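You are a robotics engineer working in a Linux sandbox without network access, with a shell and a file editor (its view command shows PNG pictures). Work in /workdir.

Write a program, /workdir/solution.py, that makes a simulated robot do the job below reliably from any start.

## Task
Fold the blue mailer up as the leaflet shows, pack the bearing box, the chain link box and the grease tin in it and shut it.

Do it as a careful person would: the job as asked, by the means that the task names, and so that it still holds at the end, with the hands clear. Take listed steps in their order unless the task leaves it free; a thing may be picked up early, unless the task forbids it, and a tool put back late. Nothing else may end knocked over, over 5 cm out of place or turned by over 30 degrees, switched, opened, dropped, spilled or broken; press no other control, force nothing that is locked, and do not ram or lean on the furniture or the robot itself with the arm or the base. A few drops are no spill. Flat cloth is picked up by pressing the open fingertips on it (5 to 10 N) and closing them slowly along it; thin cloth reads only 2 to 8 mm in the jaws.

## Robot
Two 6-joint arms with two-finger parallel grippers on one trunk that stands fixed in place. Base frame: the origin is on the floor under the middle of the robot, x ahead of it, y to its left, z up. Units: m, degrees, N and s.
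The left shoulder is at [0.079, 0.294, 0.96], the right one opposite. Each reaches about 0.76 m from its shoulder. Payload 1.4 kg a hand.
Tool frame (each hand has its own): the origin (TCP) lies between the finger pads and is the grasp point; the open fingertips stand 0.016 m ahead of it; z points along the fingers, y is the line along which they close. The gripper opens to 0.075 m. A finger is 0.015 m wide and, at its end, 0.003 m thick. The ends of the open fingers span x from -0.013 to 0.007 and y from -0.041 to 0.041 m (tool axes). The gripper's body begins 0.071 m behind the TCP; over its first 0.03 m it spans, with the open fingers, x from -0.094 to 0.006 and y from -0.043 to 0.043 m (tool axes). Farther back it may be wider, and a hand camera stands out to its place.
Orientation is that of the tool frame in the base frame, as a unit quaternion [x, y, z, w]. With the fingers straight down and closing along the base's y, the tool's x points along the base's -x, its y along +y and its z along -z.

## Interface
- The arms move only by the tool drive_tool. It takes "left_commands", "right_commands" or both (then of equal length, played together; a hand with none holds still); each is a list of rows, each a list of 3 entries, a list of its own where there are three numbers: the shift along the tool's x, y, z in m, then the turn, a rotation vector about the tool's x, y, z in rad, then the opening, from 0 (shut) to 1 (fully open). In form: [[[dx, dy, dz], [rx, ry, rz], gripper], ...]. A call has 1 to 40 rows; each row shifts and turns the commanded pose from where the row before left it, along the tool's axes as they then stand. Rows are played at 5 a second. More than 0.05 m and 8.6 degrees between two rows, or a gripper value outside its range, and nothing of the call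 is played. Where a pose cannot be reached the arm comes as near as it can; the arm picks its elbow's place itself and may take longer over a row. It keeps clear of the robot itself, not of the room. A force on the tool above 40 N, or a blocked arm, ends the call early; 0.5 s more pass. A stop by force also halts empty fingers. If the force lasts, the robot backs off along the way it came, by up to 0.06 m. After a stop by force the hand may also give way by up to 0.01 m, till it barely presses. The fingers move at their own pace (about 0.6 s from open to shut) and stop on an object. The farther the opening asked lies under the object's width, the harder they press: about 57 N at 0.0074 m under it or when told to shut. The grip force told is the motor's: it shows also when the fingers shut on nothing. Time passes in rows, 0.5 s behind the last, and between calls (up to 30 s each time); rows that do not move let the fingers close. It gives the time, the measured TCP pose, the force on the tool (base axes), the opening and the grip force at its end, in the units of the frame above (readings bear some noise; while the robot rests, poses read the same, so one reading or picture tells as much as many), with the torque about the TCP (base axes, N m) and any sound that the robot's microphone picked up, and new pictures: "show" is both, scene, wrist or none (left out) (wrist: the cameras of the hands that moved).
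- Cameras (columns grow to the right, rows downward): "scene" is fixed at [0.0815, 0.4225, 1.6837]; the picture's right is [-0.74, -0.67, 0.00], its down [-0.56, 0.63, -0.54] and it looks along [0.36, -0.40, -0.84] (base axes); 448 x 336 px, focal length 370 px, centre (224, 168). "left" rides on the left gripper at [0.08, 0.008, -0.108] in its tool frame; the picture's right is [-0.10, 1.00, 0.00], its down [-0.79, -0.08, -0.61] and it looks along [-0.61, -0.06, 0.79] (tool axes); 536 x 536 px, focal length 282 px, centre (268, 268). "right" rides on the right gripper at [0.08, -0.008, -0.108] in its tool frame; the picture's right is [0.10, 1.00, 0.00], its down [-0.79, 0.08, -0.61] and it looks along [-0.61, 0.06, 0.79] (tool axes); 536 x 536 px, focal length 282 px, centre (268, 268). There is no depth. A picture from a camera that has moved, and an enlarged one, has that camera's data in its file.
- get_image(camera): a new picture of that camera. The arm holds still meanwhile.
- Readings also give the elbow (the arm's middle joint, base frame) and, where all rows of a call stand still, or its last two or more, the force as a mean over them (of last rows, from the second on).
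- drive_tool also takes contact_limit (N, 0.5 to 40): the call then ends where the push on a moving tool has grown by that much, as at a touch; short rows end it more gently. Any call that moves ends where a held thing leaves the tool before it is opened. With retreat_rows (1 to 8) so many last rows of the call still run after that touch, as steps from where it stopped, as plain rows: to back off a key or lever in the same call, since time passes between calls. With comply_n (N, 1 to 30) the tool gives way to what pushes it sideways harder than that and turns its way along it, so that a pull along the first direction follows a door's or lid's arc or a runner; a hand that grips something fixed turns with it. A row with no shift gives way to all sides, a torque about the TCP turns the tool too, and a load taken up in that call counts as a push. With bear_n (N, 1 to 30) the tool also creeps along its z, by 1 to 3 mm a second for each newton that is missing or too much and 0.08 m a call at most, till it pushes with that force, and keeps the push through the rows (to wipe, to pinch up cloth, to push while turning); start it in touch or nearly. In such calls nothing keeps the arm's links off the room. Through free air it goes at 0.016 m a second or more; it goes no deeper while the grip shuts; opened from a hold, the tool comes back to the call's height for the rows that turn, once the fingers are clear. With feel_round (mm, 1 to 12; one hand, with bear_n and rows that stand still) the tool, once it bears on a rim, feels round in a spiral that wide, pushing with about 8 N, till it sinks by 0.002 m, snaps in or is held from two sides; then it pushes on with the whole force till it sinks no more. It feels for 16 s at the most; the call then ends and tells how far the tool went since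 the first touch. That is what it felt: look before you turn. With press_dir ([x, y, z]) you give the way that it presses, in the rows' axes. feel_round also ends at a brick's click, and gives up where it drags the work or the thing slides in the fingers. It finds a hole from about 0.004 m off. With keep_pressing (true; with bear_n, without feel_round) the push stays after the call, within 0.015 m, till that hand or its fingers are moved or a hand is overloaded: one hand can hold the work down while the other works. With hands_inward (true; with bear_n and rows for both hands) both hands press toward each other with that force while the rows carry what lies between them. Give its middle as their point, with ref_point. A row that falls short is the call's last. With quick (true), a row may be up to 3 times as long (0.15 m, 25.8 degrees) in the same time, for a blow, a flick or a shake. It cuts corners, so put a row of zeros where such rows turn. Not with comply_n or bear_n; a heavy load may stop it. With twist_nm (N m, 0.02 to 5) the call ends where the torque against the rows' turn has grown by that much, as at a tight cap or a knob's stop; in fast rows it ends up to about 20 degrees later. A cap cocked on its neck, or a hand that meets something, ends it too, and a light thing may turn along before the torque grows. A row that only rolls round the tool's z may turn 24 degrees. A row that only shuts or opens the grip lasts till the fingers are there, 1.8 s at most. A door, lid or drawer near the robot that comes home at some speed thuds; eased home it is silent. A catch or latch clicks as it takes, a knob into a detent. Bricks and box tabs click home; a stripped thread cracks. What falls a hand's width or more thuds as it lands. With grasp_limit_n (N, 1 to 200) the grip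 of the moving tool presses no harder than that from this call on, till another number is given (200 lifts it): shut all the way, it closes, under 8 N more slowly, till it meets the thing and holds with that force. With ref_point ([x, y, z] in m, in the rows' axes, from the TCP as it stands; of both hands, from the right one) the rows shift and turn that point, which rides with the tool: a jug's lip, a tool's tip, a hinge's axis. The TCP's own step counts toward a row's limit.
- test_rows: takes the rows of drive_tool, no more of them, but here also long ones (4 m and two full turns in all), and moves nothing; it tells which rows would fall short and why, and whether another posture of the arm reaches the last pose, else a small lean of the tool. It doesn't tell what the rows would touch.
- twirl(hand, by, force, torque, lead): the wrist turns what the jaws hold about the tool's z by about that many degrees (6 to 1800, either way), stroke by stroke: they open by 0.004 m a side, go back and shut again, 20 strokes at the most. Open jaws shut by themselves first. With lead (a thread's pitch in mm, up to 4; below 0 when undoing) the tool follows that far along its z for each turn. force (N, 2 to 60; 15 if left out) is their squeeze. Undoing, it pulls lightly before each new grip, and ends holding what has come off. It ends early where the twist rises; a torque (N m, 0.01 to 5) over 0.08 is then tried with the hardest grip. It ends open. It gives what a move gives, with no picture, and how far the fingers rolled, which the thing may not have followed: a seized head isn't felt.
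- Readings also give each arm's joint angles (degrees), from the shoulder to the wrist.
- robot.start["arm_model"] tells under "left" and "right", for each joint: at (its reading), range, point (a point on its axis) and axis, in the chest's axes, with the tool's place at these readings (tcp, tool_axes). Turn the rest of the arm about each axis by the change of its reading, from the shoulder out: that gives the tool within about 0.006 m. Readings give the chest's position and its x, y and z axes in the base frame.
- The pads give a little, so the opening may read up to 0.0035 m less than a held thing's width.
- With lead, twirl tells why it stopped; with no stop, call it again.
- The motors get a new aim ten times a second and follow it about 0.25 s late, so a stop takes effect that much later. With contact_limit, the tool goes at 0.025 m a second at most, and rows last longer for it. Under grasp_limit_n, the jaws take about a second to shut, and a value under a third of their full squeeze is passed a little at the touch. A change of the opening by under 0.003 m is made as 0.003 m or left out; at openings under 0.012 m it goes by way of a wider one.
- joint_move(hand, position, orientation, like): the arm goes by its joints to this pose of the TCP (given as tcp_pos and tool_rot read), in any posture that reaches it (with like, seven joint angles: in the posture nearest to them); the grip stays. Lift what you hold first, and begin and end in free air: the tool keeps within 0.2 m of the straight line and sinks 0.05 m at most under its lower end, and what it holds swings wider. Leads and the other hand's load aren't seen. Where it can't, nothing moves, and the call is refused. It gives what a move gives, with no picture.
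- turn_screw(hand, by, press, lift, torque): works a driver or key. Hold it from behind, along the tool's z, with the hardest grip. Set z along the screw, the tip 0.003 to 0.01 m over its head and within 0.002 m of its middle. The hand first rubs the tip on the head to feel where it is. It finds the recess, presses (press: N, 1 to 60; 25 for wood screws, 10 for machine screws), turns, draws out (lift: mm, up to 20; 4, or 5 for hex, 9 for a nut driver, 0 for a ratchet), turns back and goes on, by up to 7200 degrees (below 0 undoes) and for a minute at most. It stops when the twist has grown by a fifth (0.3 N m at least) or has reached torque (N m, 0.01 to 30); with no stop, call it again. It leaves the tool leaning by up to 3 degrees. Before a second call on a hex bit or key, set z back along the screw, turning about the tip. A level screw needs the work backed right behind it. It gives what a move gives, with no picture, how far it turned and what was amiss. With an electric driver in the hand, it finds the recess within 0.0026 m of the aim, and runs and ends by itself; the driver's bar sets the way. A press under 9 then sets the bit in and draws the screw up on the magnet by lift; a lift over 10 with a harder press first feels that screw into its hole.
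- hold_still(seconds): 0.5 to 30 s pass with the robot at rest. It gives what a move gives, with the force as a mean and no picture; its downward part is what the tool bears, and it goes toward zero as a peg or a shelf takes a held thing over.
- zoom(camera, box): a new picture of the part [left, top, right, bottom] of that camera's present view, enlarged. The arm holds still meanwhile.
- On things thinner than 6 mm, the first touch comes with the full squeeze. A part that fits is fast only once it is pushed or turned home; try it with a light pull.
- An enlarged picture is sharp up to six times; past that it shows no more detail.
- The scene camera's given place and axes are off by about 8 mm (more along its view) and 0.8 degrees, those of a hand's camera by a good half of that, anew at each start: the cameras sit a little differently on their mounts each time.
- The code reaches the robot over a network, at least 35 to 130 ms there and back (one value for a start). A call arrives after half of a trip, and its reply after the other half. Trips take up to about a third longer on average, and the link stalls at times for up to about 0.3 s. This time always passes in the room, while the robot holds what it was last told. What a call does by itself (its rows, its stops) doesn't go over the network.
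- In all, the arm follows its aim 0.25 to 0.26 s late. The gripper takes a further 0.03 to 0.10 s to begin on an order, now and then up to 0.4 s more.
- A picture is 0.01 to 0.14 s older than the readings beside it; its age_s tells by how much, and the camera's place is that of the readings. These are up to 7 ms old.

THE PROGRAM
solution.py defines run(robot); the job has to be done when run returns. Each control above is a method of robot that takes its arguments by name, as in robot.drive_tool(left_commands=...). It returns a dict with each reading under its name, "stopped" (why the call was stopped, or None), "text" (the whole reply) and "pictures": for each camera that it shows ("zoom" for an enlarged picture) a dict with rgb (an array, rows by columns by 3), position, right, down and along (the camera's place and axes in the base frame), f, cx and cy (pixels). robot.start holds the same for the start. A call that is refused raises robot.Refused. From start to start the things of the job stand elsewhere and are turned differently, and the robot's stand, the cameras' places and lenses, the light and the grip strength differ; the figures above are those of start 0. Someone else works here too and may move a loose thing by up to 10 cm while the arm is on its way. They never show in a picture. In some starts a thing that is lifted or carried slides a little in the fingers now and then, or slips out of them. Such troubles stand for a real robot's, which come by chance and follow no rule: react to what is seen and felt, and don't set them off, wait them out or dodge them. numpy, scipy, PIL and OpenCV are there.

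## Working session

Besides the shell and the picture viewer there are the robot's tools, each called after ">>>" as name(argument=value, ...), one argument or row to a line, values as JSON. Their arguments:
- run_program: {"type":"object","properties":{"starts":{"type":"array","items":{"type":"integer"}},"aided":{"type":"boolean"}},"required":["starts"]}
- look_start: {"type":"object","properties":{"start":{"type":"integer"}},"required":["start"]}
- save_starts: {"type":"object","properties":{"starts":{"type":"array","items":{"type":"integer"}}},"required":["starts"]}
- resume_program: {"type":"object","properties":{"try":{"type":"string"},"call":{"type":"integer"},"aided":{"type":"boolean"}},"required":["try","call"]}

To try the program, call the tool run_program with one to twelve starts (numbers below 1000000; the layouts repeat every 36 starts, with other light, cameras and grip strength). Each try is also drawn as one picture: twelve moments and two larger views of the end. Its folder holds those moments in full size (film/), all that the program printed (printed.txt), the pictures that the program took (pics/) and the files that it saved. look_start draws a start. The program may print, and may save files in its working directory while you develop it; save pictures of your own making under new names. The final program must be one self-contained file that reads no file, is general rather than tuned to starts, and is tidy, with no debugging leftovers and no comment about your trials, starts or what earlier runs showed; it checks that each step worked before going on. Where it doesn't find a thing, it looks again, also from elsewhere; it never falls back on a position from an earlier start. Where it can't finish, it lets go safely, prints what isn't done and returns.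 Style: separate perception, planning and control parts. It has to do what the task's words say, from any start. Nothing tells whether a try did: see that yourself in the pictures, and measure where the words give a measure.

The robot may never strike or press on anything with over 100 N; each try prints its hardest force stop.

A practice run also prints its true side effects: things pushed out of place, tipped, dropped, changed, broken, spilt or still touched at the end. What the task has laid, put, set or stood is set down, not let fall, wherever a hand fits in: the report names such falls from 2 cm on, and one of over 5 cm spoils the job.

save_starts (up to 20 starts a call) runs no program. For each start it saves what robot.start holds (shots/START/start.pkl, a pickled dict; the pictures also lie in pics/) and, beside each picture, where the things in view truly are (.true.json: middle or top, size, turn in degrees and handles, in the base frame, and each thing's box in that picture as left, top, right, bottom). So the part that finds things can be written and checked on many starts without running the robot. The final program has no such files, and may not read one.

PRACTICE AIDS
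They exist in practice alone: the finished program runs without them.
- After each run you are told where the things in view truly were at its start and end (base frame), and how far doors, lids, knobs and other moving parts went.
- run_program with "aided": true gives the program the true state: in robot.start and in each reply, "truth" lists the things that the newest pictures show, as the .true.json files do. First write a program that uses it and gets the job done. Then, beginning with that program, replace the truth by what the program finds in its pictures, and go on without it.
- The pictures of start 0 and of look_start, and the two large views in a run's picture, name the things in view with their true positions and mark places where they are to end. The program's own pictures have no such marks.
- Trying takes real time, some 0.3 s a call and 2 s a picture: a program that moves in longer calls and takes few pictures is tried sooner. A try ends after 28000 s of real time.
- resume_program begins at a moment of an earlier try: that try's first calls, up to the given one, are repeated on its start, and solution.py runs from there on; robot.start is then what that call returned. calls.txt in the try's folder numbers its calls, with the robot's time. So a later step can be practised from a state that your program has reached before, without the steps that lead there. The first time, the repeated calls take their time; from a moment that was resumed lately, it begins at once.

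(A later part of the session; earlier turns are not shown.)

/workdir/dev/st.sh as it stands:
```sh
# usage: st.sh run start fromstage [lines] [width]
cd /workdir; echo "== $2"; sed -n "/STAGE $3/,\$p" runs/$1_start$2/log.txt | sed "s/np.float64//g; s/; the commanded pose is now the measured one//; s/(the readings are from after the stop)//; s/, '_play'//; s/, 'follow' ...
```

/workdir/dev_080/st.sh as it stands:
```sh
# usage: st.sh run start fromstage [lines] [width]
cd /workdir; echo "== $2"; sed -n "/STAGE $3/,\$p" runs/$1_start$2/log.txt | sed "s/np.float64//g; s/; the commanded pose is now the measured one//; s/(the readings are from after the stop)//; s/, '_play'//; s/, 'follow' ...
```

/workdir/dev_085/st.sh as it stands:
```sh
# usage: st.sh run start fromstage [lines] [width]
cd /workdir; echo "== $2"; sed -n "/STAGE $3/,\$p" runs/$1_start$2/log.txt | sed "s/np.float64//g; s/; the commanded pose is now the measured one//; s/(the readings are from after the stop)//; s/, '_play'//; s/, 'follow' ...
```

```bash
cd /workdir; for s in 11 17; do echo "== $s"; sed -n '/STAGE s07/,$p' runs/085_start$s/log.txt | grep -E "STAGE|#[0-9]+ .*(back|front)=|^drag|FAIL|plan L (brace|NONE brace)|^   STOP" | grep -v "see#" | cut -c1-110 | uniq -c | head -24; done; sh dev/st.sh 085 15 s04 12 160
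```

```text
== 11
      1 STAGE s07 raise the left side wall #250 t646
      1 drag [0.374 0.236] -3 press right [ 0  -0.185 0  ] (0, 25, 0) m12 press left [0  0.185 0  ] (0, 0, 0) m21
      1 STAGE s08 raise the right side wall #289 t741
      1 FAIL the outer_right wall would not rise ['run', 'run', 'work', 'attempt', 'raise_side']
      1 STAGE s09 roll in the right side wall #369 t996
      2 plan L NONE brace_stroke 
      1 plan L brace 1 0.041 24 1 m12 
      1       #385 efL=100 efR=90 front=92
      1 FAIL the inner wall would not go down ['run', 'work', 'attempt', 'close_side', 'roll_side']
      1       #395 front=74
      1       #412 ebR=77 efR=78 front=71 innerR=60 topR=48
      1 plan L NONE brace_stroke 
      1 plan L brace 1 0.038 24 1 m10 
      1 FAIL the inner wall would not go down ['run', 'work', 'attempt', 'close_side', 'roll_side']
      1 plan L NONE brace_stroke 
      1 plan L brace 1 0.038 24 1 m12 
      1    STOP 455 stopped in row 9 (left hand): the force on the tool passed its limit at 40 N (the readings are fro
      1 FAIL stopped in row 9 (left hand): the force on the tool passed its limit at 40 N (the readings are from after
      1       #457 back=76 front=92 innerR=47
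      1       #461 back=70 front=74
      1       #478 ebR=88 efR=88 front=70 innerR=75 outerR=88 topR=46
      2 plan L NONE brace_stroke 
      1 plan L brace 1 0.041 24 1 m10 
      1 FAIL the fingers have slipped off the ears ['work', 'attempt', 'close_side', 'roll_side', 'brace']
== 17
      1 STAGE s07 raise the left side wall #245 t592
      1 drag [0.374 0.236] -3 press right [ 0  -0.185 0  ] (15, 0, 0) m13 press left [0  0.185 0  ] (0, 0, 0) m26
      1 STAGE s08 raise the right side wall #283 t684
      2 FAIL the outer_right wall would not rise ['run', 'run', 'work', 'attempt', 'raise_side']
      1 STAGE s09 roll in the right side wall #483 t1315
      3 plan L NONE brace_stroke 
      1 plan L brace 1 0.044 24 1 m8 
      1       #500 ebR=91 efL=88 efR=90 front=92 innerR=74 outerL=38 outerR=90 M=[0.376, 0.243, 0.741] 2 t0
      1 FAIL the inner wall would not go down ['run', 'work', 'attempt', 'close_side', 'roll_side']
      1       #510 front=74
      1       #523 ebR=86 front=72 outerR=65
      2 plan L NONE brace_stroke 
      1 plan L brace 1 0.041 24 1 m11 
      1       #548 back=80 efR=75 front=74
      1       #559 back=76 ebR=89 efR=88 innerR=92 outerR=87
      1 plan L brace 1 0.034 24 1 m12 
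      1       #582 back=80
      1       #593 back=77 ebR=89 innerR=90 outerR=87
      1 plan L brace 1 0.034 24 1 m12 
      1       #618 back=80
      1       #627 back=76 ebR=89 efR=88 innerR=91 outerR=87
      1 plan L NONE brace_stroke 
      1 plan L brace 1 0.038 24 1 m11 
      1       #635 efL=99 front=92 M=[0.371, 0.233, 0.741] 4 t0
== 15
STAGE s04 fold in the left front ear #188 t456
plan L push ear_front_left 0.012 0.044 140 0.03 0.004 z[ 0.3 -0.6 -0.7] z[ 0.3 -0.6 -0.7] m13 
FAIL stopped in row 15 (left hand): the arm was blocked [fold_ear, perform, begin, prepare, go]
free_hands #190
  see#198 [0.372 0.246] 3 s0.73/249 back=71 ebL=73 
plan L push ear_front_left 0.012 0.044 140 0.03 0.004 z[ 0.3 -0.6 -0.7] z[ 0.3 -0.6 -0.7] m14 
plan R press right [ 0  -0.19 0 ] (15, 0, 0) m29 
  see#200 [0.373 0.245] 2 s0.90/150 
  see#205 [0.371 0.249] 4 s0.92/165 
FAIL stopped in row 4 (left hand): the arm was blocked [perform, play, move]
free_hands #206
  see#214 [0.372 0.246] 3 s0.73/252 front=74 efL=-5 [front]
```

```bash
cd /workdir; sh dev/st.sh 085 16 s09 48 125 | grep -v "see#"; sh dev/st.sh 085 11 s09 36 125
```

```text
== 16
STAGE s09 roll in the right side wall #415 t1107
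plan R roll -1 -0.01 26 -1 m11 
plan L press left [0  0.055 0  ] (50, -50, 0) m4 
plan L press left [0  0.04 0 ] (28, -50, 45) m13 5s
      #424 ebR=105 efR=105 innerR=18 outerR=92 topR=62
     > sweep err [ 5 -1  4] F [-1 -4  4] gap 41.5
plan L NONE brace_stroke 
plan L NONE brace_stroke 
plan L brace 1 0.041 24 1 m10 
     > press err [-1 -2  0] F [ 0  2 13] gap 72.0
      #432 ebR=101 efL=93 efR=90 front=92 innerR=24
     > work err [ 7 -3 -6] F [ 3  2 15] gap 25.5
      #435 ebR=95 efL=102 efR=94 innerR=82 topR=44
     > lower err [ 1  0 19] F [-3 -7  8] gap 35.5
FAIL the inner wall would not go down [run, work, attempt, close_side, roll_side]
free_hands #435
      #436 efR=90 innerR=86
      #437 ebR=88 innerR=57 outerR=87 topR=52
      #438 ebR=73 efL=99 innerR=46 outerR=53 topR=41 M=[0.375, 0.238, 0.741] -2 t0
      #439 ebL=68 efL=75 efR=76 M=[0.365, 0.237, 0.741] 2 t0
      #442 back=70 front=75
plan R roll -1 -0.018 20 -1 m11 
plan L press left [0  0.055 0  ] (40, -50, 0) m6 
plan L press left [0  0.04 0 ] (28, -25, 45) m15 
      #456 ebR=85 efR=80 outerR=64 topR=61
      #459 ebR=82 efR=82 front=72 innerR=54 outerR=72 topR=51
     > sweep err [11 20 25] F [-3 -4  4] gap 40.5
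== 11
STAGE s09 roll in the right side wall #369 t996
plan R roll -1 -0.018 26 -1 m11 
plan L press left [0  0.04 0 ] (50, -50, 0) m4 
plan L press left [0  0.04 0 ] (28, -50, 45) m13 
  see#371 [0.381 0.239] -3 s0.91/193 innerL=23(28) innerR=24(10) 
  see#375 [0.38  0.238] -4 s0.86/229 innerL=23(28) innerR=24(10) 
      #377 ebR=100 efR=99 innerR=25 outerR=90 topR=62
     > sweep err [ 2 -1  3] F [-2 -5  4] gap 41.3
  see#380 [0.379 0.238] -3 s0.78/423 front=66 back=70 ebL=72 efL=76 innerL=23(28) innerR=44(26) 
plan L NONE brace_stroke 
plan L NONE brace_stroke 
plan L brace 1 0.041 24 1 m12 
  see#382 [0.379 0.237] -3 s0.92/175 innerL=22(28) outerR=94(90) innerR=42(26) 
     > press err [-1  0 -1] F [ 1  2 13] gap 72.0
      #385 efL=100 efR=90 front=92
     > work err [ 1 -6 -2] F [1 0 8] gap 24.3
  see#387 [0.377 0.238] -3 s0.81/294 front=94 back=87(70) ebL=89(72) efL=90(100) innerL=22(28) efR=102(90) innerR=45(26) [bac
      #388 ebR=94 innerR=85 topR=44
     > lower err [ 0  0 18] F [-3 -6  8] gap 35.5
FAIL the inner wall would not go down [run, work, attempt, close_side, roll_side]
free_hands #388
      #389 innerR=88
      #390 ebR=73 efL=103 innerR=47 outerR=52 topR=38
      #392 efL=76 efR=74 M=[0.381, 0.241, 0.741] 0 t0
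      #395 front=74
  see#398 [0.372 0.24 ] -0 s0.71/266 front=74 back=71 ebL=72 efL=75 innerL=23(28) ebR=77(73) efR=77(74) outerR=53 innerR=52(4
  see#398 [0.372 0.24 ] -0 s0.72/265 front=74 back=71 ebL=72 efL=75 innerL=23(28) ebR=97(73) efR=100(74) outerR=92(51) innerR
  see#398 [0.372 0.24 ] -0 s0.71/266 front=74 back=71 ebL=72 efL=75 innerL=23(28) ebR=77(73) efR=77(74) outerR=53 innerR=52(4
  see#400 [0.372 0.239] -0 s0.69/599 front=74 back=71 ebL=72 efL=75 innerL=23(28) ebR=72 efR=74 outerR=50 innerR=43(47) [ebR]
  see#400 [0.372 0.239] -0 s0.66/542 front=74 back=71 ebL=72 efL=75 innerL=23(28) ebR=97(73) efR=82(74) outerR=91(51) innerR=
  see#400 [0.372 0.239] -0 s0.66/532 front=74 back=71 ebL=72 efL=75 innerL=23(28) ebR=95(73) efR=101(74) outerR=91(51) innerR
  see#400 [0.372 0.239] -0 s0.69/593 front=74 back=71 ebL=72 efL=75 innerL=23(28) ebR=72 efR=74 outerR=50 innerR=43(47) [ebR,
  see#402 [0.371 0.239] -0 s0.72/958 front=74 back=71 ebL=72 efL=76 innerL=23(28) ebR=100(73) efR=74 outerR=51 innerR=43(47) 
  see#402 [0.371 0.239] -0 s0.68/852 front=74 back=71 ebL=72 efL=76 innerL=23(28) ebR=97(73) efR=74 outerR=90(51) innerR=82(4
  see#402 [0.371 0.239] -0 s0.69/853 front=74 back=71 ebL=72 efL=76 innerL=23(28) ebR=100(73) efR=74 outerR=90(51) innerR=98(
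  see#402 [0.371 0.239] -0 s0.72/964 front=74 back=71 ebL=72 efL=76 innerL=23(28) ebR=72 efR=74 outerR=51 innerR=43(47) [ebR]
```

```bash
cd /workdir; ls; wc -l dev/*.py; ls tries 2>/dev/null | tail -20
```

```text
__pycache__
dev
dev_080
dev_085
pics
runs
shots
solution.py
start0
tmp
   122 dev/a_base.py
   190 dev/b_model.py
    26 dev/b_spares.py
   148 dev/c_arm.py
   404 dev/d_see.py
    82 dev/d_spares.py
   272 dev/e_plan.py
   550 dev/e_strokes.py
    45 dev/e_tpack.py
   111 dev/e_ulid.py
   210 dev/f_ctl.py
   456 dev/g_job.py
   118 dev/g_kpack.py
    55 dev/g_llid.py
    11 dev/mont.py
   149 dev/x_dev.py
     7 dev/z1.py
  2956 total
```

```bash
cd /workdir; cat dev/e_strokes.py
```

```text
# =============================================================================
# Planning: what the hands do
# =============================================================================

TIP = np.array([0, 0, 0.016])
SHOULDERS = {"left": np.array([0.06, 0.3, 0.96]), "right": np.array([0.06, -0.3, 0.96])}
PARKED = np.radians([-35, 0, 95, 80, 90, 0])
BENCH_FRONT = 0.352


def bench_place(x, y, yaw):
    return Pose([x, y, BENCH + CARD], turn(EZ, yaw))


# Where the mailer has to stand for the arms to reach each of its parts.
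WALL_PLACES = {"back": bench_place(0.375, 0.25, 14), "front": bench_place(0.435, 0.248, -5)}
EAR_PLACES = dict.fromkeys([("back", 1), ("front", 1), ("front", -1)], bench_place(0.368, 0.248, 4)) | {
    ("back", -1): bench_place(0.41, 0.243, -26)}
SIDE_PLACE = bench_place(0.374, 0.236, -3)


def places_around(place):
    changes = [(0, 0, 0), (1, 0, 0), (-1, 0, 0), (0, 1, 0), (0, -1, 0), (0, 0, 1), (0, 0, -1), *product((1, -1), repeat=3)]
    places = [Pose(place.p + [0.015 * x, 0.015 * y, 0], turn(EZ, 7 * yaw) @ place.R) for x, y, yaw in changes]
    return [pose for pose in places if pose.p[0] > BENCH_FRONT + 0.005]


def at(R, point, tool_point=TIP):
    """The tool pose that has this point of the tool at that place."""
    return Pose(np.asarray(point) - R @ tool_point, R)


def leaning(hand, point, lean, swing=0.0, roll=0.0):
    """Fingers down, rolled, then leant away from the shoulder or, by swing, to a side of that."""
    return turn(EZ, heading(point - SHOULDERS[hand]) + swing) @ turn(EY, -lean) @ turn(EZ, roll) @ DOWN


def any_attitude(hand, point, chance):
    ahead, aside, roll = chance.uniform([-15, -35, -100], [55, 35, 100])
    swing = heading([ahead, aside])
    return leaning(hand, point, np.hypot(ahead, aside), swing, roll - swing)


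def leading_corner(R, way=-EZ):
    """The point of the shut fingertips that, going this way, meets a face first."""
    return TIP + np.clip(8 * way @ R, -1, 1) * [0.0055, 0.0028, 0]


def survey_postures(model, hand, blank, count, chance):
    """Postures that look at the flat blank and together tell most about the arm's errors."""
    postures = []
    for _ in range(3000):
        point = blank.p + chance.uniform([-0.15, -0.2, 0.07], [0.12, 0.15, 0.18])
        R = any_attitude(hand, point, chance)
        camera, sight = Pose(point, R) @ model.mount.p, R @ unit([-0.33, 0, 0.9])
        if sight[2] > -0.65 or camera[2] < 0.86 or camera[0] < 0.24 or point[0] < 0.28 or point[1] < -0.03:
            continue
        if np.linalg.norm(camera + sight * (blank.p[2] - camera[2]) / sight[2] - blank @ [0.03, 0, 0]) > 0.11:
            continue
        q, miss = model.solve(Pose(point, R), model.chain.home, margin=np.radians(8))
        if miss < 1e-4 and min(ROOM.clearance(arm_spheres(model, q, FULL_GAP)).min(), body_clearance(model.chain, q, FULL_GAP)) > 0.025:
            postures.append(q)
            if len(postures) == 50:
                break
    weights = np.diag([2000] * 3 + [300] * 3)
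    lessons = [weights @ model.camera_jacobian(q, np.zeros(6)) * ArmModel.SPREAD for q in postures]
    known, chosen = np.eye(30), []
    for _ in range(min(count, len(postures))):
        k = int(np.argmax([np.linalg.slogdet(known + lesson.T @ lesson)[1] for lesson in lessons]))
        known += lessons[k].T @ lessons[k]
        lessons.pop(k)
        chosen.append(postures.pop(k))
    return sorted(chosen, key=lambda q: q[5])


def viewing_posture(model, view, hand, mailer, names, space, chance):
    """A posture from which this hand's camera tells most about the mailer's place and these creases."""
    target = np.mean([mailer.panels[name] @ PANELS[name].outline.mean(0) for name in [*names, "floor"]], 0)
    options = []
    for _ in range(300):
        R = any_attitude(hand, target, chance)
        camera = target - R @ unit([-0.6, 0, 0.8]) * chance.uniform(0.2, 0.33)
        q = find_posture(model, at(R, camera, model.mount.p))
        if q is None or joint_margin(model, q) < 5:
            continue
        spheres = arm_spheres(model, q, 0.0)
        if space.clearance(spheres) < 0.02:
            continue
        there = view.taken_from(model.camera(q), np.vstack([spheres, space.other]))
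        edges = EdgeSet(there, there.pose, mailer)
        rates = pixel_rates(mailer, names, edges.owners, edges.points, edges.slope) * np.r_[0.1, 0.1, [1] * (len(names) + 1)]
        options.append((np.trace(np.linalg.inv(rates.T @ rates + 10 * np.eye(len(names) + 3))), len(options), q))
        if len(options) == 14:
            break
    return min(options)[2] if options else None


def bracing(push, lift):
    return np.r_[-0.8 * push[:2], lift]


def drag_steps(pose, spot, force, start, goal):
    path = np.array([start.toward(goal, k) @ spot for k in np.linspace(0, 1, 7)])
    return [Step(pose.shifted(b - path[0]), force=force * (0.6 * (b - a) / (np.linalg.norm(b - a) + 2e-4) - EZ))
            for a, b in zip(path, path[1:])]


def floor_spots(side):
    return [(x, y * side) for y in (25, 40, 55) for x in (0, -8)]


def drag_spots(side, mailer):
    """Flat parts of the mailer, in mm, on which the hand of this side may press to slide it."""
    if any(mailer.angles[name] > 10 for name in curled(side, 0, 0)):
        return floor_spots(side)[::-1]
    if mailer.angles["back"] < 20:
        return [(x, y * side) for x, y in ((20, 125), (0, 125), (40, 125), (0, 70))]
    return [(x, y * side) for x, y in ((0, 185), (20, 185), (38, 185), (30, 150))]


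def press_stroke(hand, spot, attitude, mailer, force, gap=0.0, push=None, goal=None):
    """The fingertips press on a flat part of the mailer, to bear a push or to drag it to a goal."""
    point = mailer.pose @ spot
    R = leaning(hand, point, *attitude)
    down = at(R, point, leading_corner(R))
    parts = {"approach": [Step(down.shifted(0.05 * EZ), gap=gap), Step(down.shifted(0.008 * EZ))],
             "press": [Step(down, speed=0.02), Step(down, force=-force / 2 * EZ), Step(down, force=-force * EZ)]}
    if push is not None:
        parts["brace"] = [Step(down, force=bracing(push, -force))]
    if goal is not None:
        parts["drag"] = drag_steps(down, spot, force, mailer.pose, goal)
    parts["approach"][0].fits = goal is None and point[0] > BENCH_FRONT or goal is not None and (goal @ spot)[0] > BENCH_FRONT
    return Stroke(**parts)


def press_designs(hand, spots, gap=0.0, **more):
    """With a gap, both fingertips have to touch, so the hand is not rolled."""
    attitudes = [(lean, swing, 0) for lean in (0, 15, 28, 40, 50) for swing in (0, -25, 25, -50, 50, -80, 80)]
    if not gap:
        attitudes += [(lean, swing, roll) for lean, swing, _ in attitudes if lean for roll in (-45, 45, -90, 90)]
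    attitudes.sort(key=lambda a: a[0] + abs(a[1]) / 4 + abs(a[1] + a[2]) / 6)
    return [partial(press_stroke, hand, np.r_[spot, 0] * MM, attitude, gap=gap, **more)
            for spot in spots for attitude in attitudes]


def press_holds(hand, spots):
    """Ways to hold the mailer down by one of these spots: open fingers resist turning better than shut ones."""
    return lambda push: [press_designs(hand, spots, gap, force=14, push=push) for gap in (0.06, 0.0)]


class Swing:
    """Polar coordinates about a crease, at some distance along it."""

    def __init__(self, mailer, name, along=0.0):
        hinge, self.axis = mailer.crease(name)
        self.up = mailer.panels[PANELS[name].parent].R[:, 2]
        self.out = np.cross(self.up, self.axis)
        self.centre = hinge + along * self.axis

    def radial(self, angle):
        return np.cos(np.radians(angle)) * self.out + np.sin(np.radians(angle)) * self.up

    def point(self, angle, radius, ahead=0.0):
        return self.centre + radius * self.radial(angle) + ahead * self.radial(angle + 90)


def pusher(way, lean, tilt, flip):
    """Orientation of shut fingers that push along a level way with their flat side, and
    their foremost corner. They point ahead by tilt, and sideways, off the robot, by lean."""
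    side = np.cross(EZ, way)
    side *= np.sign(side @ [1, 0.3, 0])
    z = unit(side * np.sin(np.radians(lean)) - EZ * np.cos(np.radians(lean)) + way * np.tan(np.radians(tilt)))
    x = np.cross(way, z)
    R = tool_axes(z, x * np.sign(x @ side) * flip)
    return R, np.array([leading_corner(R)[0], 0.003 * np.sign(R[:, 1] @ way), TIP[2]])


def rest_angle(overbend):
    return 0.57 * (overbend - 10)


def spring_moment(name, angle, rest):
    """What it takes, in N m, to hold a flap at this angle that would rest at that one."""
    length = np.ptp(PANELS[name].outline @ PANELS[name].axis)
    return length * np.clip((angle - rest) / (10 + 0.75 * max(rest, 0)), 0, 1)


def lift_stroke(name, along, length, push, path, lean, flip, mailer):
    """Takes a flap up off the bench by friction, the fingers pushing on its edge as they rise,
    and tips it over along a path of bends."""
    way = -Swing(mailer, name, along).out

    def slope(bends):
        return sum(bends.get(crease, 0) for crease in lineage(name))

    def step(shape, beyond, under, force=0.0, down=0.0, **more):
        R, corner = pusher(way, lean, np.interp(slope(shape), (20, 55), (-4, 10)), flip)
        swing = Swing(mailer.bent(shape), name, along)
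        radial = swing.radial(shape[name])
        point = swing.point(shape[name], length + beyond) - under * (radial if radial @ way > 0 else EZ)
        return Step(at(R, point, corner), force=-force * radial - down * EZ, **more)

    def rising(bends):
        angle = slope(bends)
        under, force = np.interp(angle, (50, 80), (0.0015, 0.011)), np.interp(angle, (10, 24, 40, 75), (6, push, push, 0))
        return step(bends, -0.004, under, force, speed=0.008 + min(angle, 90) / 1800, bends=bends)

    flat, rest = {name: 0}, {crease: rest_angle(top) for crease, top in path[-1].items()}
    back = [{crease: top + k * (rest[crease] - top) for crease, top in path[-1].items()} for k in (0.25, 0.5, 0.75, 1)]
    clear = step(rest | {name: rest[name] - 10}, 0.014, 0, bends=rest)
    return Stroke(
        handled=tuple(panel for crease in path[-1] for panel in carried_by(crease)),
        approach=[step(flat, 0.005, -0.04, gap=0.0), step(flat, 0.005, -0.006)],
        touch=[step(flat, 0.005, 0.002, speed=0.015)] + [step(flat, 0.005, 0.0025, down=4)] * 3
        + [step(flat, -0.004, 0.0025, 9, down=3, speed=0.01)] * 2 + [step(flat, -0.004, 0.0025, 7.5, down=1.5)] * 2,
        work=[step(flat, -0.004, 0.0015, 7, speed=0.002)]
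        + [rising({name: a / slope({name: 1})}) for a in range(3, 43, 3)] + [rising(bends) for bends in path],
        leave=[step(bends, -0.004, 0.008, bends=bends) for bends in back] + [clear, Step(clear.pose.shifted(0.025 * EZ))])


def ear_lifts(wall):
    ear = sided("ear_" + wall, 1)
    return [partial(lift_stroke, ear, -0.005 if wall == "back" else 0.005, 0.0525, 6,
                    [{ear: angle} for angle in range(48, 112, 7)], 0, flip) for flip in (-1, 1)]


def curled(side, outer, roll):
    """The bends of a side wall whose inner half is rolled over by this angle."""
    return {sided("outer", side): outer, sided("inner", side): roll / 2}


def side_lifts(side):
    """The push is light: a hard one would bend the wrong one of the two creases at the wall's top."""
    path = [curled(side, 0, roll) for roll in range(48, 105, 7)]
    return [partial(lift_stroke, sided("inner", side), 0.0, 0.0608, 3, path, lean, flip)
            for lean in (0, 10, 18) for flip in (1, -1)]


def ears_of(side):
    return sided("ear_front", side), sided("ear_back", side)


def side_panels(side):
    return tuple(sided(name, side) for name in ("outer", "top", "inner")) + ears_of(side)


def raise_side_stroke(side, along, lean, flip, mailer):
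    """Shut fingers get behind the lifted inner wall and raise the outer wall by it."""
    outer, inner = sided("outer", side), sided("inner", side)
    wall = Swing(mailer, outer, side * along)

    def step(angle, roll, behind=0.0, force=0.0):
        bends, direction = curled(side, angle, roll), angle + roll
        R, corner = pusher(-wall.out, lean, 22, flip)
        edge = Swing(mailer.bent(bends), inner, side * along).point(roll / 2, 0.0608, -CARD / 2)
        face = max(direction, 83)
        point = edge - min(0.029, edge[2] - BENCH - 0.012) * wall.radial(face) - behind * wall.radial(face + 90)
        return Step(at(R, point, corner), force=force * wall.radial(direction + 90), bends=bends)

    now, rolled = mailer.angles[outer], 2 * mailer.angles[inner]
    roll, rest = max(rolled + 12, 86), max(rolled, 38)
    start, clear = step(now, rolled, 0.012), step(46, rest, 0.015)
    return Stroke(
        handled=side_panels(side),
        approach=[Step(start.pose.shifted(0.04 * EZ), gap=0.0), start],
        work=[step(now, r, force=1) for r in np.linspace(rolled, roll, 3)]
        + [step(angle, roll, force=1.5) for angle in np.linspace(now, 92, 10)[1:]],
        leave=[step(92 - 46 * k, roll + k * (rest - roll)) for k in np.linspace(0.2, 1, 5)]
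        + [clear, Step(clear.pose.shifted(0.04 * EZ))])


def roll_stroke(side, along, lean, flip, mailer):
    """Astride the half raised side, one finger backs the outer wall while the other rolls the
    inner one over the ears and down; then the two pinch its tabs home."""
    outer, inner = sided("outer", side), sided("inner", side)
    wall = Swing(mailer, outer, side * along)

    def astride(angle, roll, radius, tilt, gap, behind=0.0, **more):
        """The outer fingertip is behind the outer wall, at this radius."""
        R, corner = pusher(-wall.out, lean, tilt, flip)
        corner[1] = -np.sign(corner[1]) * gap / 2
        return Step(at(R, wall.point(angle, radius, -CARD / 2 - behind), corner), gap=gap,
                    bends=curled(side, angle, roll), **more)

    def sweeping(angle, roll, behind=0.0, **more):
        """The inner fingertip is on the back of the inner wall; the hand opens as the wall rises."""
        tilt, gap, reach = (np.interp(angle, (45, 75, 90), values)
                            for values in ((22, 36, 44), (0.02, 0.046, 0.046), (0.036, 0.032, 0.028)))
        R, corner = pusher(-wall.out, lean, tilt, flip)
        corner[1] = np.sign(corner[1]) * (gap / 2 + 0.002)
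        bends = curled(side, angle, roll)
        point = Swing(mailer.bent(bends), inner, side * along).point(roll / 2, reach, -CARD / 2 - behind)
        return Step(at(R, point, corner), gap=gap, bends=bends, **more)

    def upright(*rows):
        return [astride(90, max(roll, r), radius * MM, tilt, gap * MM, force=-2 * EZ, speed=0.02)
                for r, radius, tilt, gap in rows]

    now, rolled = mailer.angles[outer], 2 * mailer.angles[inner]
    if rolled > 72:
        roll, tilt = rolled + 10, np.clip(90 - now, 20, 48)
        approach = [astride(now, rolled, radius, tilt, 0.04, 0.006) for radius in (0.09, 0.052)]
        sweep = [astride(now + k * (90 - now), roll, 0.052, tilt + k * (20 - tilt), 0.04, force=-1.5 * wall.out)
                 for k in np.linspace(0, 1, 7)] + upright((0, 44, 12, 40))
    else:
        roll, start = 90, sweeping(now, rolled, 0.014)
        approach = [Step(start.pose.shifted(0.02 * (wall.out + EZ)), gap=start.gap), start]
        sweep = [sweeping(now, (rolled + roll) / 2)]
        sweep += [sweeping(angle, roll, force=-1.5 * wall.out) for angle in np.linspace(now, 90, 7)]
        sweep += upright((0, 50, 35, 44), (0, 48, 25, 41))
    pinched, ironed = (astride(90, 180, radius, 0, 0.01) for radius in (0.025, 0.01))
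    stroke = Stroke(
        handled=side_panels(side), approach=approach, sweep=sweep,
        lower=upright((115, 45, 10, 37), (135, 36, 3, 36), (150, 25, 0, 36)),
        pinch=[pinched] + [Step(pinched.pose, gap=0.0)] * 12,
        ease=[Step(pinched.pose)] * 6,
        iron=[Step(pinched.pose, force=-force * EZ) for force in (4, 8, 12, 15)]
        + [Step(ironed.pose, force=-18 * EZ, speed=0.008)] * 2,
        relax=[Step(ironed.pose, force=-force * EZ) for force in (12, 6, 2)],
        leave=[Step(ironed.pose, gap=gap * MM) for gap in (13, 13, 13, 18, 24, 30, 30)]
        + [Step(ironed.pose.shifted(0.075 * EZ), bends=ironed.bends)])
    stroke.grips = {"pinch": 50, "ease": 14, "iron": 14, "relax": 14}
    return stroke


def side_designs(stroke, side):
    return [partial(stroke, side, along, lean, flip)
            for along in (-0.01, -0.018) for lean in (26, 32, 20, 38) for flip in (-1, 1)]


UPRIGHT = 88.0


def brace_stroke(side, out, lean, flip, mailer):
    """The open fingertips press on the top edges of two folded ears, so far out from the walls,
    and draw them together, which holds the front and the back wall upright."""
    ears = ears_of(side)
    goal = dict.fromkeys(("front", "back", *ears), 90)
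    height = np.interp(out, (0.0271, 0.0525), (0.1152, 0.101))

    def step(share, force=0.0, **more):
        bends = {name: mailer.angles[name] + share * (angle - mailer.angles[name]) for name, angle in goal.items()}
        front, back = (mailer.bent(bends).panels[ear] @ [x, side * (0.0899 + out), -CARD / 2]
                       for ear, x in zip(ears, (-height, height)))
        y = flip * unit(back - front)
        z = mailer.pose.R @ turn(EX, -side * lean) @ -EZ
        R = tool_axes(z - y * (z @ y), np.cross(y, z))
        gap = np.linalg.norm(back - front) - 0.006
        overhang = side * (mailer.pose.inverse() @ ((front + back) / 2))[1] - 0.0895
        inward = force * max(overhang, 0) / 0.055 + share
        step = Step(at(R, (front + back) / 2), gap=gap, bends=bends,
                    force=mailer.pose.R @ [0, -side * inward, -force], **more)
        step.fits = gap < FULL_GAP
        return step

    start = step(0)
    return Stroke(
        handled=ears,
        approach=[Step(start.pose.shifted(0.035 * EZ), gap=start.gap), Step(start.pose.shifted(0.008 * EZ))],
        press=[step(0, speed=0.015), step(0, 4), step(0, 8), step(0, 10)],
        work=[step(share, 10 + 4 * share) for share in np.linspace(0, 1, 9)[1:]])


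def rebraced(pose, gap, force, mailer):
    """The step by which the bracing fingertips follow each ear through the angle that its wall still lacks."""
    front, back = (np.clip(UPRIGHT - mailer.angles[wall], -3, 5) for wall in ("front", "back"))
    ahead, across = mailer.pose.R[:, 0], mailer.pose.R[:, 1]
    pose = about(pose @ TIP, across, back - front) @ pose
    return Step(pose.shifted(0.00045 * (front - back) * ahead - 0.0003 * (front + back) * EZ),
                gap=gap - 0.0009 * (front + back) * (front + back > 3), force=force)


def brace_plans(side):
    """The nearer to the ears' tips the fingers press, the sooner they slip off."""
    return [[partial(brace_stroke, side, out, lean, flip) for lean in (18, 24) for flip in (-1, 1)]
            for out in (0.034, 0.038, 0.041, 0.044)]


def carry_stroke(wall, slant, flip, path, mailer):
    """Pinches the wall's left ear and turns the wall by it, there and back to where it will rest.

    path: the ear's angle for some angles of the wall, from the lowest to the highest."""
    ear, outward = sided("ear_" + wall, 1), 1 if wall == "back" else -1
    now, ear_now, top = mailer.angles[wall], mailer.angles[ear], path[-1][0]
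    spot = np.array([outward * (HALF_DEPTH + 0.034 + slant * 0.00022), 0.128, -CARD / 2])
    grip = Pose(spot, tool_axes(turn(EZ, -outward * slant) @ -EY, flip * outward * EX))

    def held(angle, ear_angle=None, **more):
        bends = {wall: angle, ear: np.interp(angle, *zip(*path)) if ear_angle is None else ear_angle}
        return Step(mailer.bent(bends).panels[ear] @ grip, bends=bends, **more)

    def bearing(angle):
        return held(angle, force=-np.interp(angle, (100, 160), (2, 5)) * EZ)

    def off(step, distance):
        return step.pose.shifted(distance * mailer.bent(step.bends).panels[ear].R[:, 1])

    lowest = np.clip(path[0][0], now, now + 10)
    rest = np.clip(rest_angle(top), lowest, 88)
    first, start, last = held(lowest), held(now, ear_now), held(rest)
    start.pose.R = first.pose.R
    gap = 0.018 + 0.0007 * (abs(first.bends[ear] - ear_now) + lowest - now)
    angles = np.linspace(lowest, top, 2 + int(top - lowest) // 8)[1:]
    ears = [ear for _, ear in path]
    ear_rest = np.clip(max(ear_now, rest_angle(max(ears))), None, min(ears) + 30)
    return Stroke(
        handled=(ear,),
        approach=[Step(off(start, 0.052), gap=gap), Step(off(start, 0.038))],
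        grasp=[Step(start.pose), Step(first.pose, gap=0.006, bends=first.bends), Step(first.pose, gap=0.0)],
        work=[bearing(a) for a in angles],
        back=[bearing(a) for a in angles[-2::-1] if a > rest + 3] + [last],
        release=[Step(last.pose, gap=0.024)] * 3,
        leave=[Step(off(last, 0.015) @ Pose(-0.03 * EZ), bends={wall: rest, ear: ear_rest})])


def carry_plans(wall):
    """Groups of ways to turn a wall by its ear, those that take it farthest first, with how far."""
    def group(slants, flip, paths):
        return paths[0][-1][0], [partial(carry_stroke, wall, slant, flip, path) for path in paths for slant in slants]

    if wall == "front":
        return [group((41, 37, 45), 1, [((0, ear), (60, 28), (85, 0), (105, -18), (120, -25)) for ear in (35, 48)])]
    over = ((75, 25), (90, 8), (110, -12), (130, -25), (165, -33))
    return [group((39, 42, 36, 46), 1, [((low, ear), *over) for low in (46, 52) for ear in (32, 38, 26)]),
            group((36, 32, 28), -1, [((30, ear), (60, 65), (top, 60)) for top in (95, 88) for ear in (60, 70, 80)]),
            group((0, -5, -10), -1, [((0, ear), (20, 80), (top, 80)) for top in (62, 55) for ear in (50, 60, 70)])]


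def tip_over_stroke(name, along, length, top, tilt, flip, mailer):
    """Gets behind the edge of a flap that stands off the bench, and pushes it over."""
    swing, now = Swing(mailer, name, along), mailer.angles[name]
    R, corner = pusher(-swing.out, 0, tilt, flip)
    rest = rest_angle(top)

    def step(angle, beyond=0.0, force=0.0, bend=None):
        under_edge = swing.point(min(angle, 90), length) + beyond * swing.out - 0.013 * EZ
        point = under_edge if angle < 90 else swing.point(angle, length - 0.013, -CARD / 2)
        return Step(at(R, point, corner), force=force * swing.radial(angle + 90), bends={name: bend or angle})

    first, clear = step(now, 0.014), step(min(rest, 90) - 18, 0.006, bend=rest)
    return Stroke(
        approach=[Step(first.pose.shifted(0.04 * EZ), gap=0.0), first],
        work=[step(a, force=a / 60) for a in np.linspace(now, top, 2 + int(top - now) // 9)],
        leave=[step(a, bend=max(a, rest)) for a in np.linspace(top, min(rest, 90) - 10, 8)[1:]]
        + [clear, Step(clear.pose.shifted(0.035 * EZ))])


def tip_over_plans(wall):
    return [[partial(tip_over_stroke, wall, along, 0.0626, 168, tilt, flip) for tilt in (8, 16) for flip in (1, -1)]
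            for along in (-0.03, 0.02)]


def push_stroke(name, along, radius, top, lever, early, first, last, mailer):
    """Pushes a flap round with the fingertips, and lets it spring back.

    lever: no part of the fingers may touch it nearer to its crease than this;
    early: how much sooner than their tips the fingers may meet it farther out;
    first and last: the tool's orientations at the two ends of the push, in the mailer's frame."""
    swing, now = Swing(mailer, name, along), mailer.angles[name]
    rest = max(now, rest_angle(top))
    extent = (PANELS[name].outline - PANELS[name].hinge) @ PANELS[name].axis - along

    def step(angle, behind=0.0, force=0.0):
        R = mailer.pose.R @ Pose(R=first).toward(Pose(R=last), np.clip((angle - now) / (top - now), 0, 1)).R
        way = swing.radial(angle + 90)
        step = Step(at(R, swing.point(angle, radius, -CARD / 2 - behind), leading_corner(R, way)),
                    force=force * way, bends={name: angle if force or behind > 0.01 else max(angle, rest)})
        centres, radii = step.pose @ HAND_SPHERES[:, :3] - swing.centre, HAND_SPHERES[:, 3]
        out, height = centres @ swing.radial(angle), centres @ swing.axis
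        facing = (out > 0) & (out < radius + 0.012) & (height > extent.min() - radii / 2) & (height < extent.max() + radii / 2)
        ahead = 0.004 if behind else np.interp(angle, (now, now + 60), (early, 0.004))
        allowed = np.where(out < lever, 0.0, ahead) - behind / 2
        step.fits = not np.any(facing & (centres @ way + radii + CARD / 2 > allowed))
        return step

    start, clear = step(now, 0.009 + early), step(rest - 5, 0.008)
    return Stroke(
        handled=(name,),
        approach=[Step(start.pose @ Pose(-0.055 * EZ), gap=0.0), start],
        work=[step(a, force=0.3 + 0.85 * spring_moment(name, a, now) / radius) for a in np.linspace(now, top, 2 + int(top - now) // 12)],
        leave=[step(a) for a in np.linspace(top, rest, 6)[1:]] + [clear, Step(clear.pose @ Pose(-0.06 * EZ))])


ATTITUDES = [turn(EZ, bearing) @ turn(EY, -lean) @ turn(EZ, roll) @ DOWN
             for lean, bearings in ((0, 1), (15, 6), (30, 12), (42, 16), (54, 18))
             for bearing in np.arange(bearings) * 360 / bearings for roll in range(0, 360, 30)]


def steered_designs(design, model, mailer, space_at):
    """Fills in the two orientations of a design: pairs, near to each other, that suit its two ends."""
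    firsts, lasts = [], []
    for R in ATTITUDES:
        stroke = design(R, R, mailer)
        work = stroke.parts["work"]
        for suited, steps in ((firsts, [work[0], *stroke.parts["approach"]]), (lasts, work[-1:])):
            end = Stroke(stroke.handled, end=steps)
            end.rate(model, space_at, 3.0)
            if end.merit > 3.0:
                suited.append((min(end.merit, 16), R, end.postures[0]))
    pairs = sorted(product(firsts, lasts), key=lambda pair: (
        6 * np.abs(pair[0][2] - pair[1][2]).sum() - min(pair[0][0], pair[1][0])))
    return [partial(design, first[1], last[1]) for first, last in pairs[:80]]


def seat_stroke(side, along, lean, tilt, flip, mailer):
    """The shut fingertips press on the top of the rolled side wall, which sends its tabs home."""
    wall = Swing(mailer, sided("outer", side), side * along)
    R, corner = pusher(-wall.out, lean, tilt, flip)
    top = at(R, wall.point(90, 0.0645, 0.004), corner * [1, -tilt / 20, 1])
    return Stroke(
        handled=side_panels(side),
        approach=[Step(top.shifted(0.025 * EZ), gap=0.0), Step(top.shifted(0.008 * EZ))],
        work=[Step(top, speed=0.02)] + [Step(top, force=-force * EZ) for force in (4, 8, 12, 16, 20, 20, 20)],
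        leave=[Step(top, force=-10 * EZ), Step(top), Step(top.shifted(0.025 * EZ))])


def slide_steps(pose, start, goal):
    """The steps of a hand that holds the mailer and slides it from start to goal."""
    return [Step(start.toward(goal, k) @ start.inverse() @ pose, force=-2 * EZ) for k in np.linspace(0, 1, 6)[1:]]


def clasp_stroke(name, along, lean, flip, mailer, force, push=None, goal=None):
    """The jaws take the front wall or a finished side wall, to bear a push or to slide the mailer to a goal."""
    wall = Swing(mailer, name, along)
    R, corner = pusher(-wall.out, lean, 0, flip)
    pose = at(R, wall.point(90, 0.036, 0.0033 * (name != "front")), corner * [1, 0, 1])
    parts = {"approach": [Step(pose.shifted(0.045 * EZ), gap=0.032), Step(pose)],
             "press": [Step(pose, gap=0.0)] * 9 + [Step(pose, force=-force * k * EZ) for k in (0.5, 1)]}
    if push is not None:
        parts["brace"] = [Step(pose, force=bracing(push, -force))]
    if goal is not None:
        parts["slide"] = slide_steps(pose, mailer.pose, goal)
    stroke = Stroke(("front",) if name == "front" else side_panels(int(np.sign(PANELS[name].hinge[1]))), **parts)
    stroke.grips, stroke.clasps = {"press": 12}, True
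    return stroke


def side_clasps(side, push=None, **more):
    return [[partial(clasp_stroke, sided("outer", side), side * along, lean, flip, push=push, **more)
             for along in (-0.01, -0.022) for lean in (26, 34, 18, 42) for flip in (-1, 1)]]


def front_clasps(side, push=None, **more):
    return [[partial(clasp_stroke, "front", side * along, -side * lean, flip, push=push, **more)
             for along in (0.035, 0.05) for lean in (15, 25, 5, 35) for flip in (-1, 1)]]


def seat_designs(side):
    return [partial(seat_stroke, side, along, lean, tilt, flip)
            for tilt in (0, 10, 20) for along in (-0.005, -0.018) for lean in (18, 26, 34) for flip in (-1, 1)]
```

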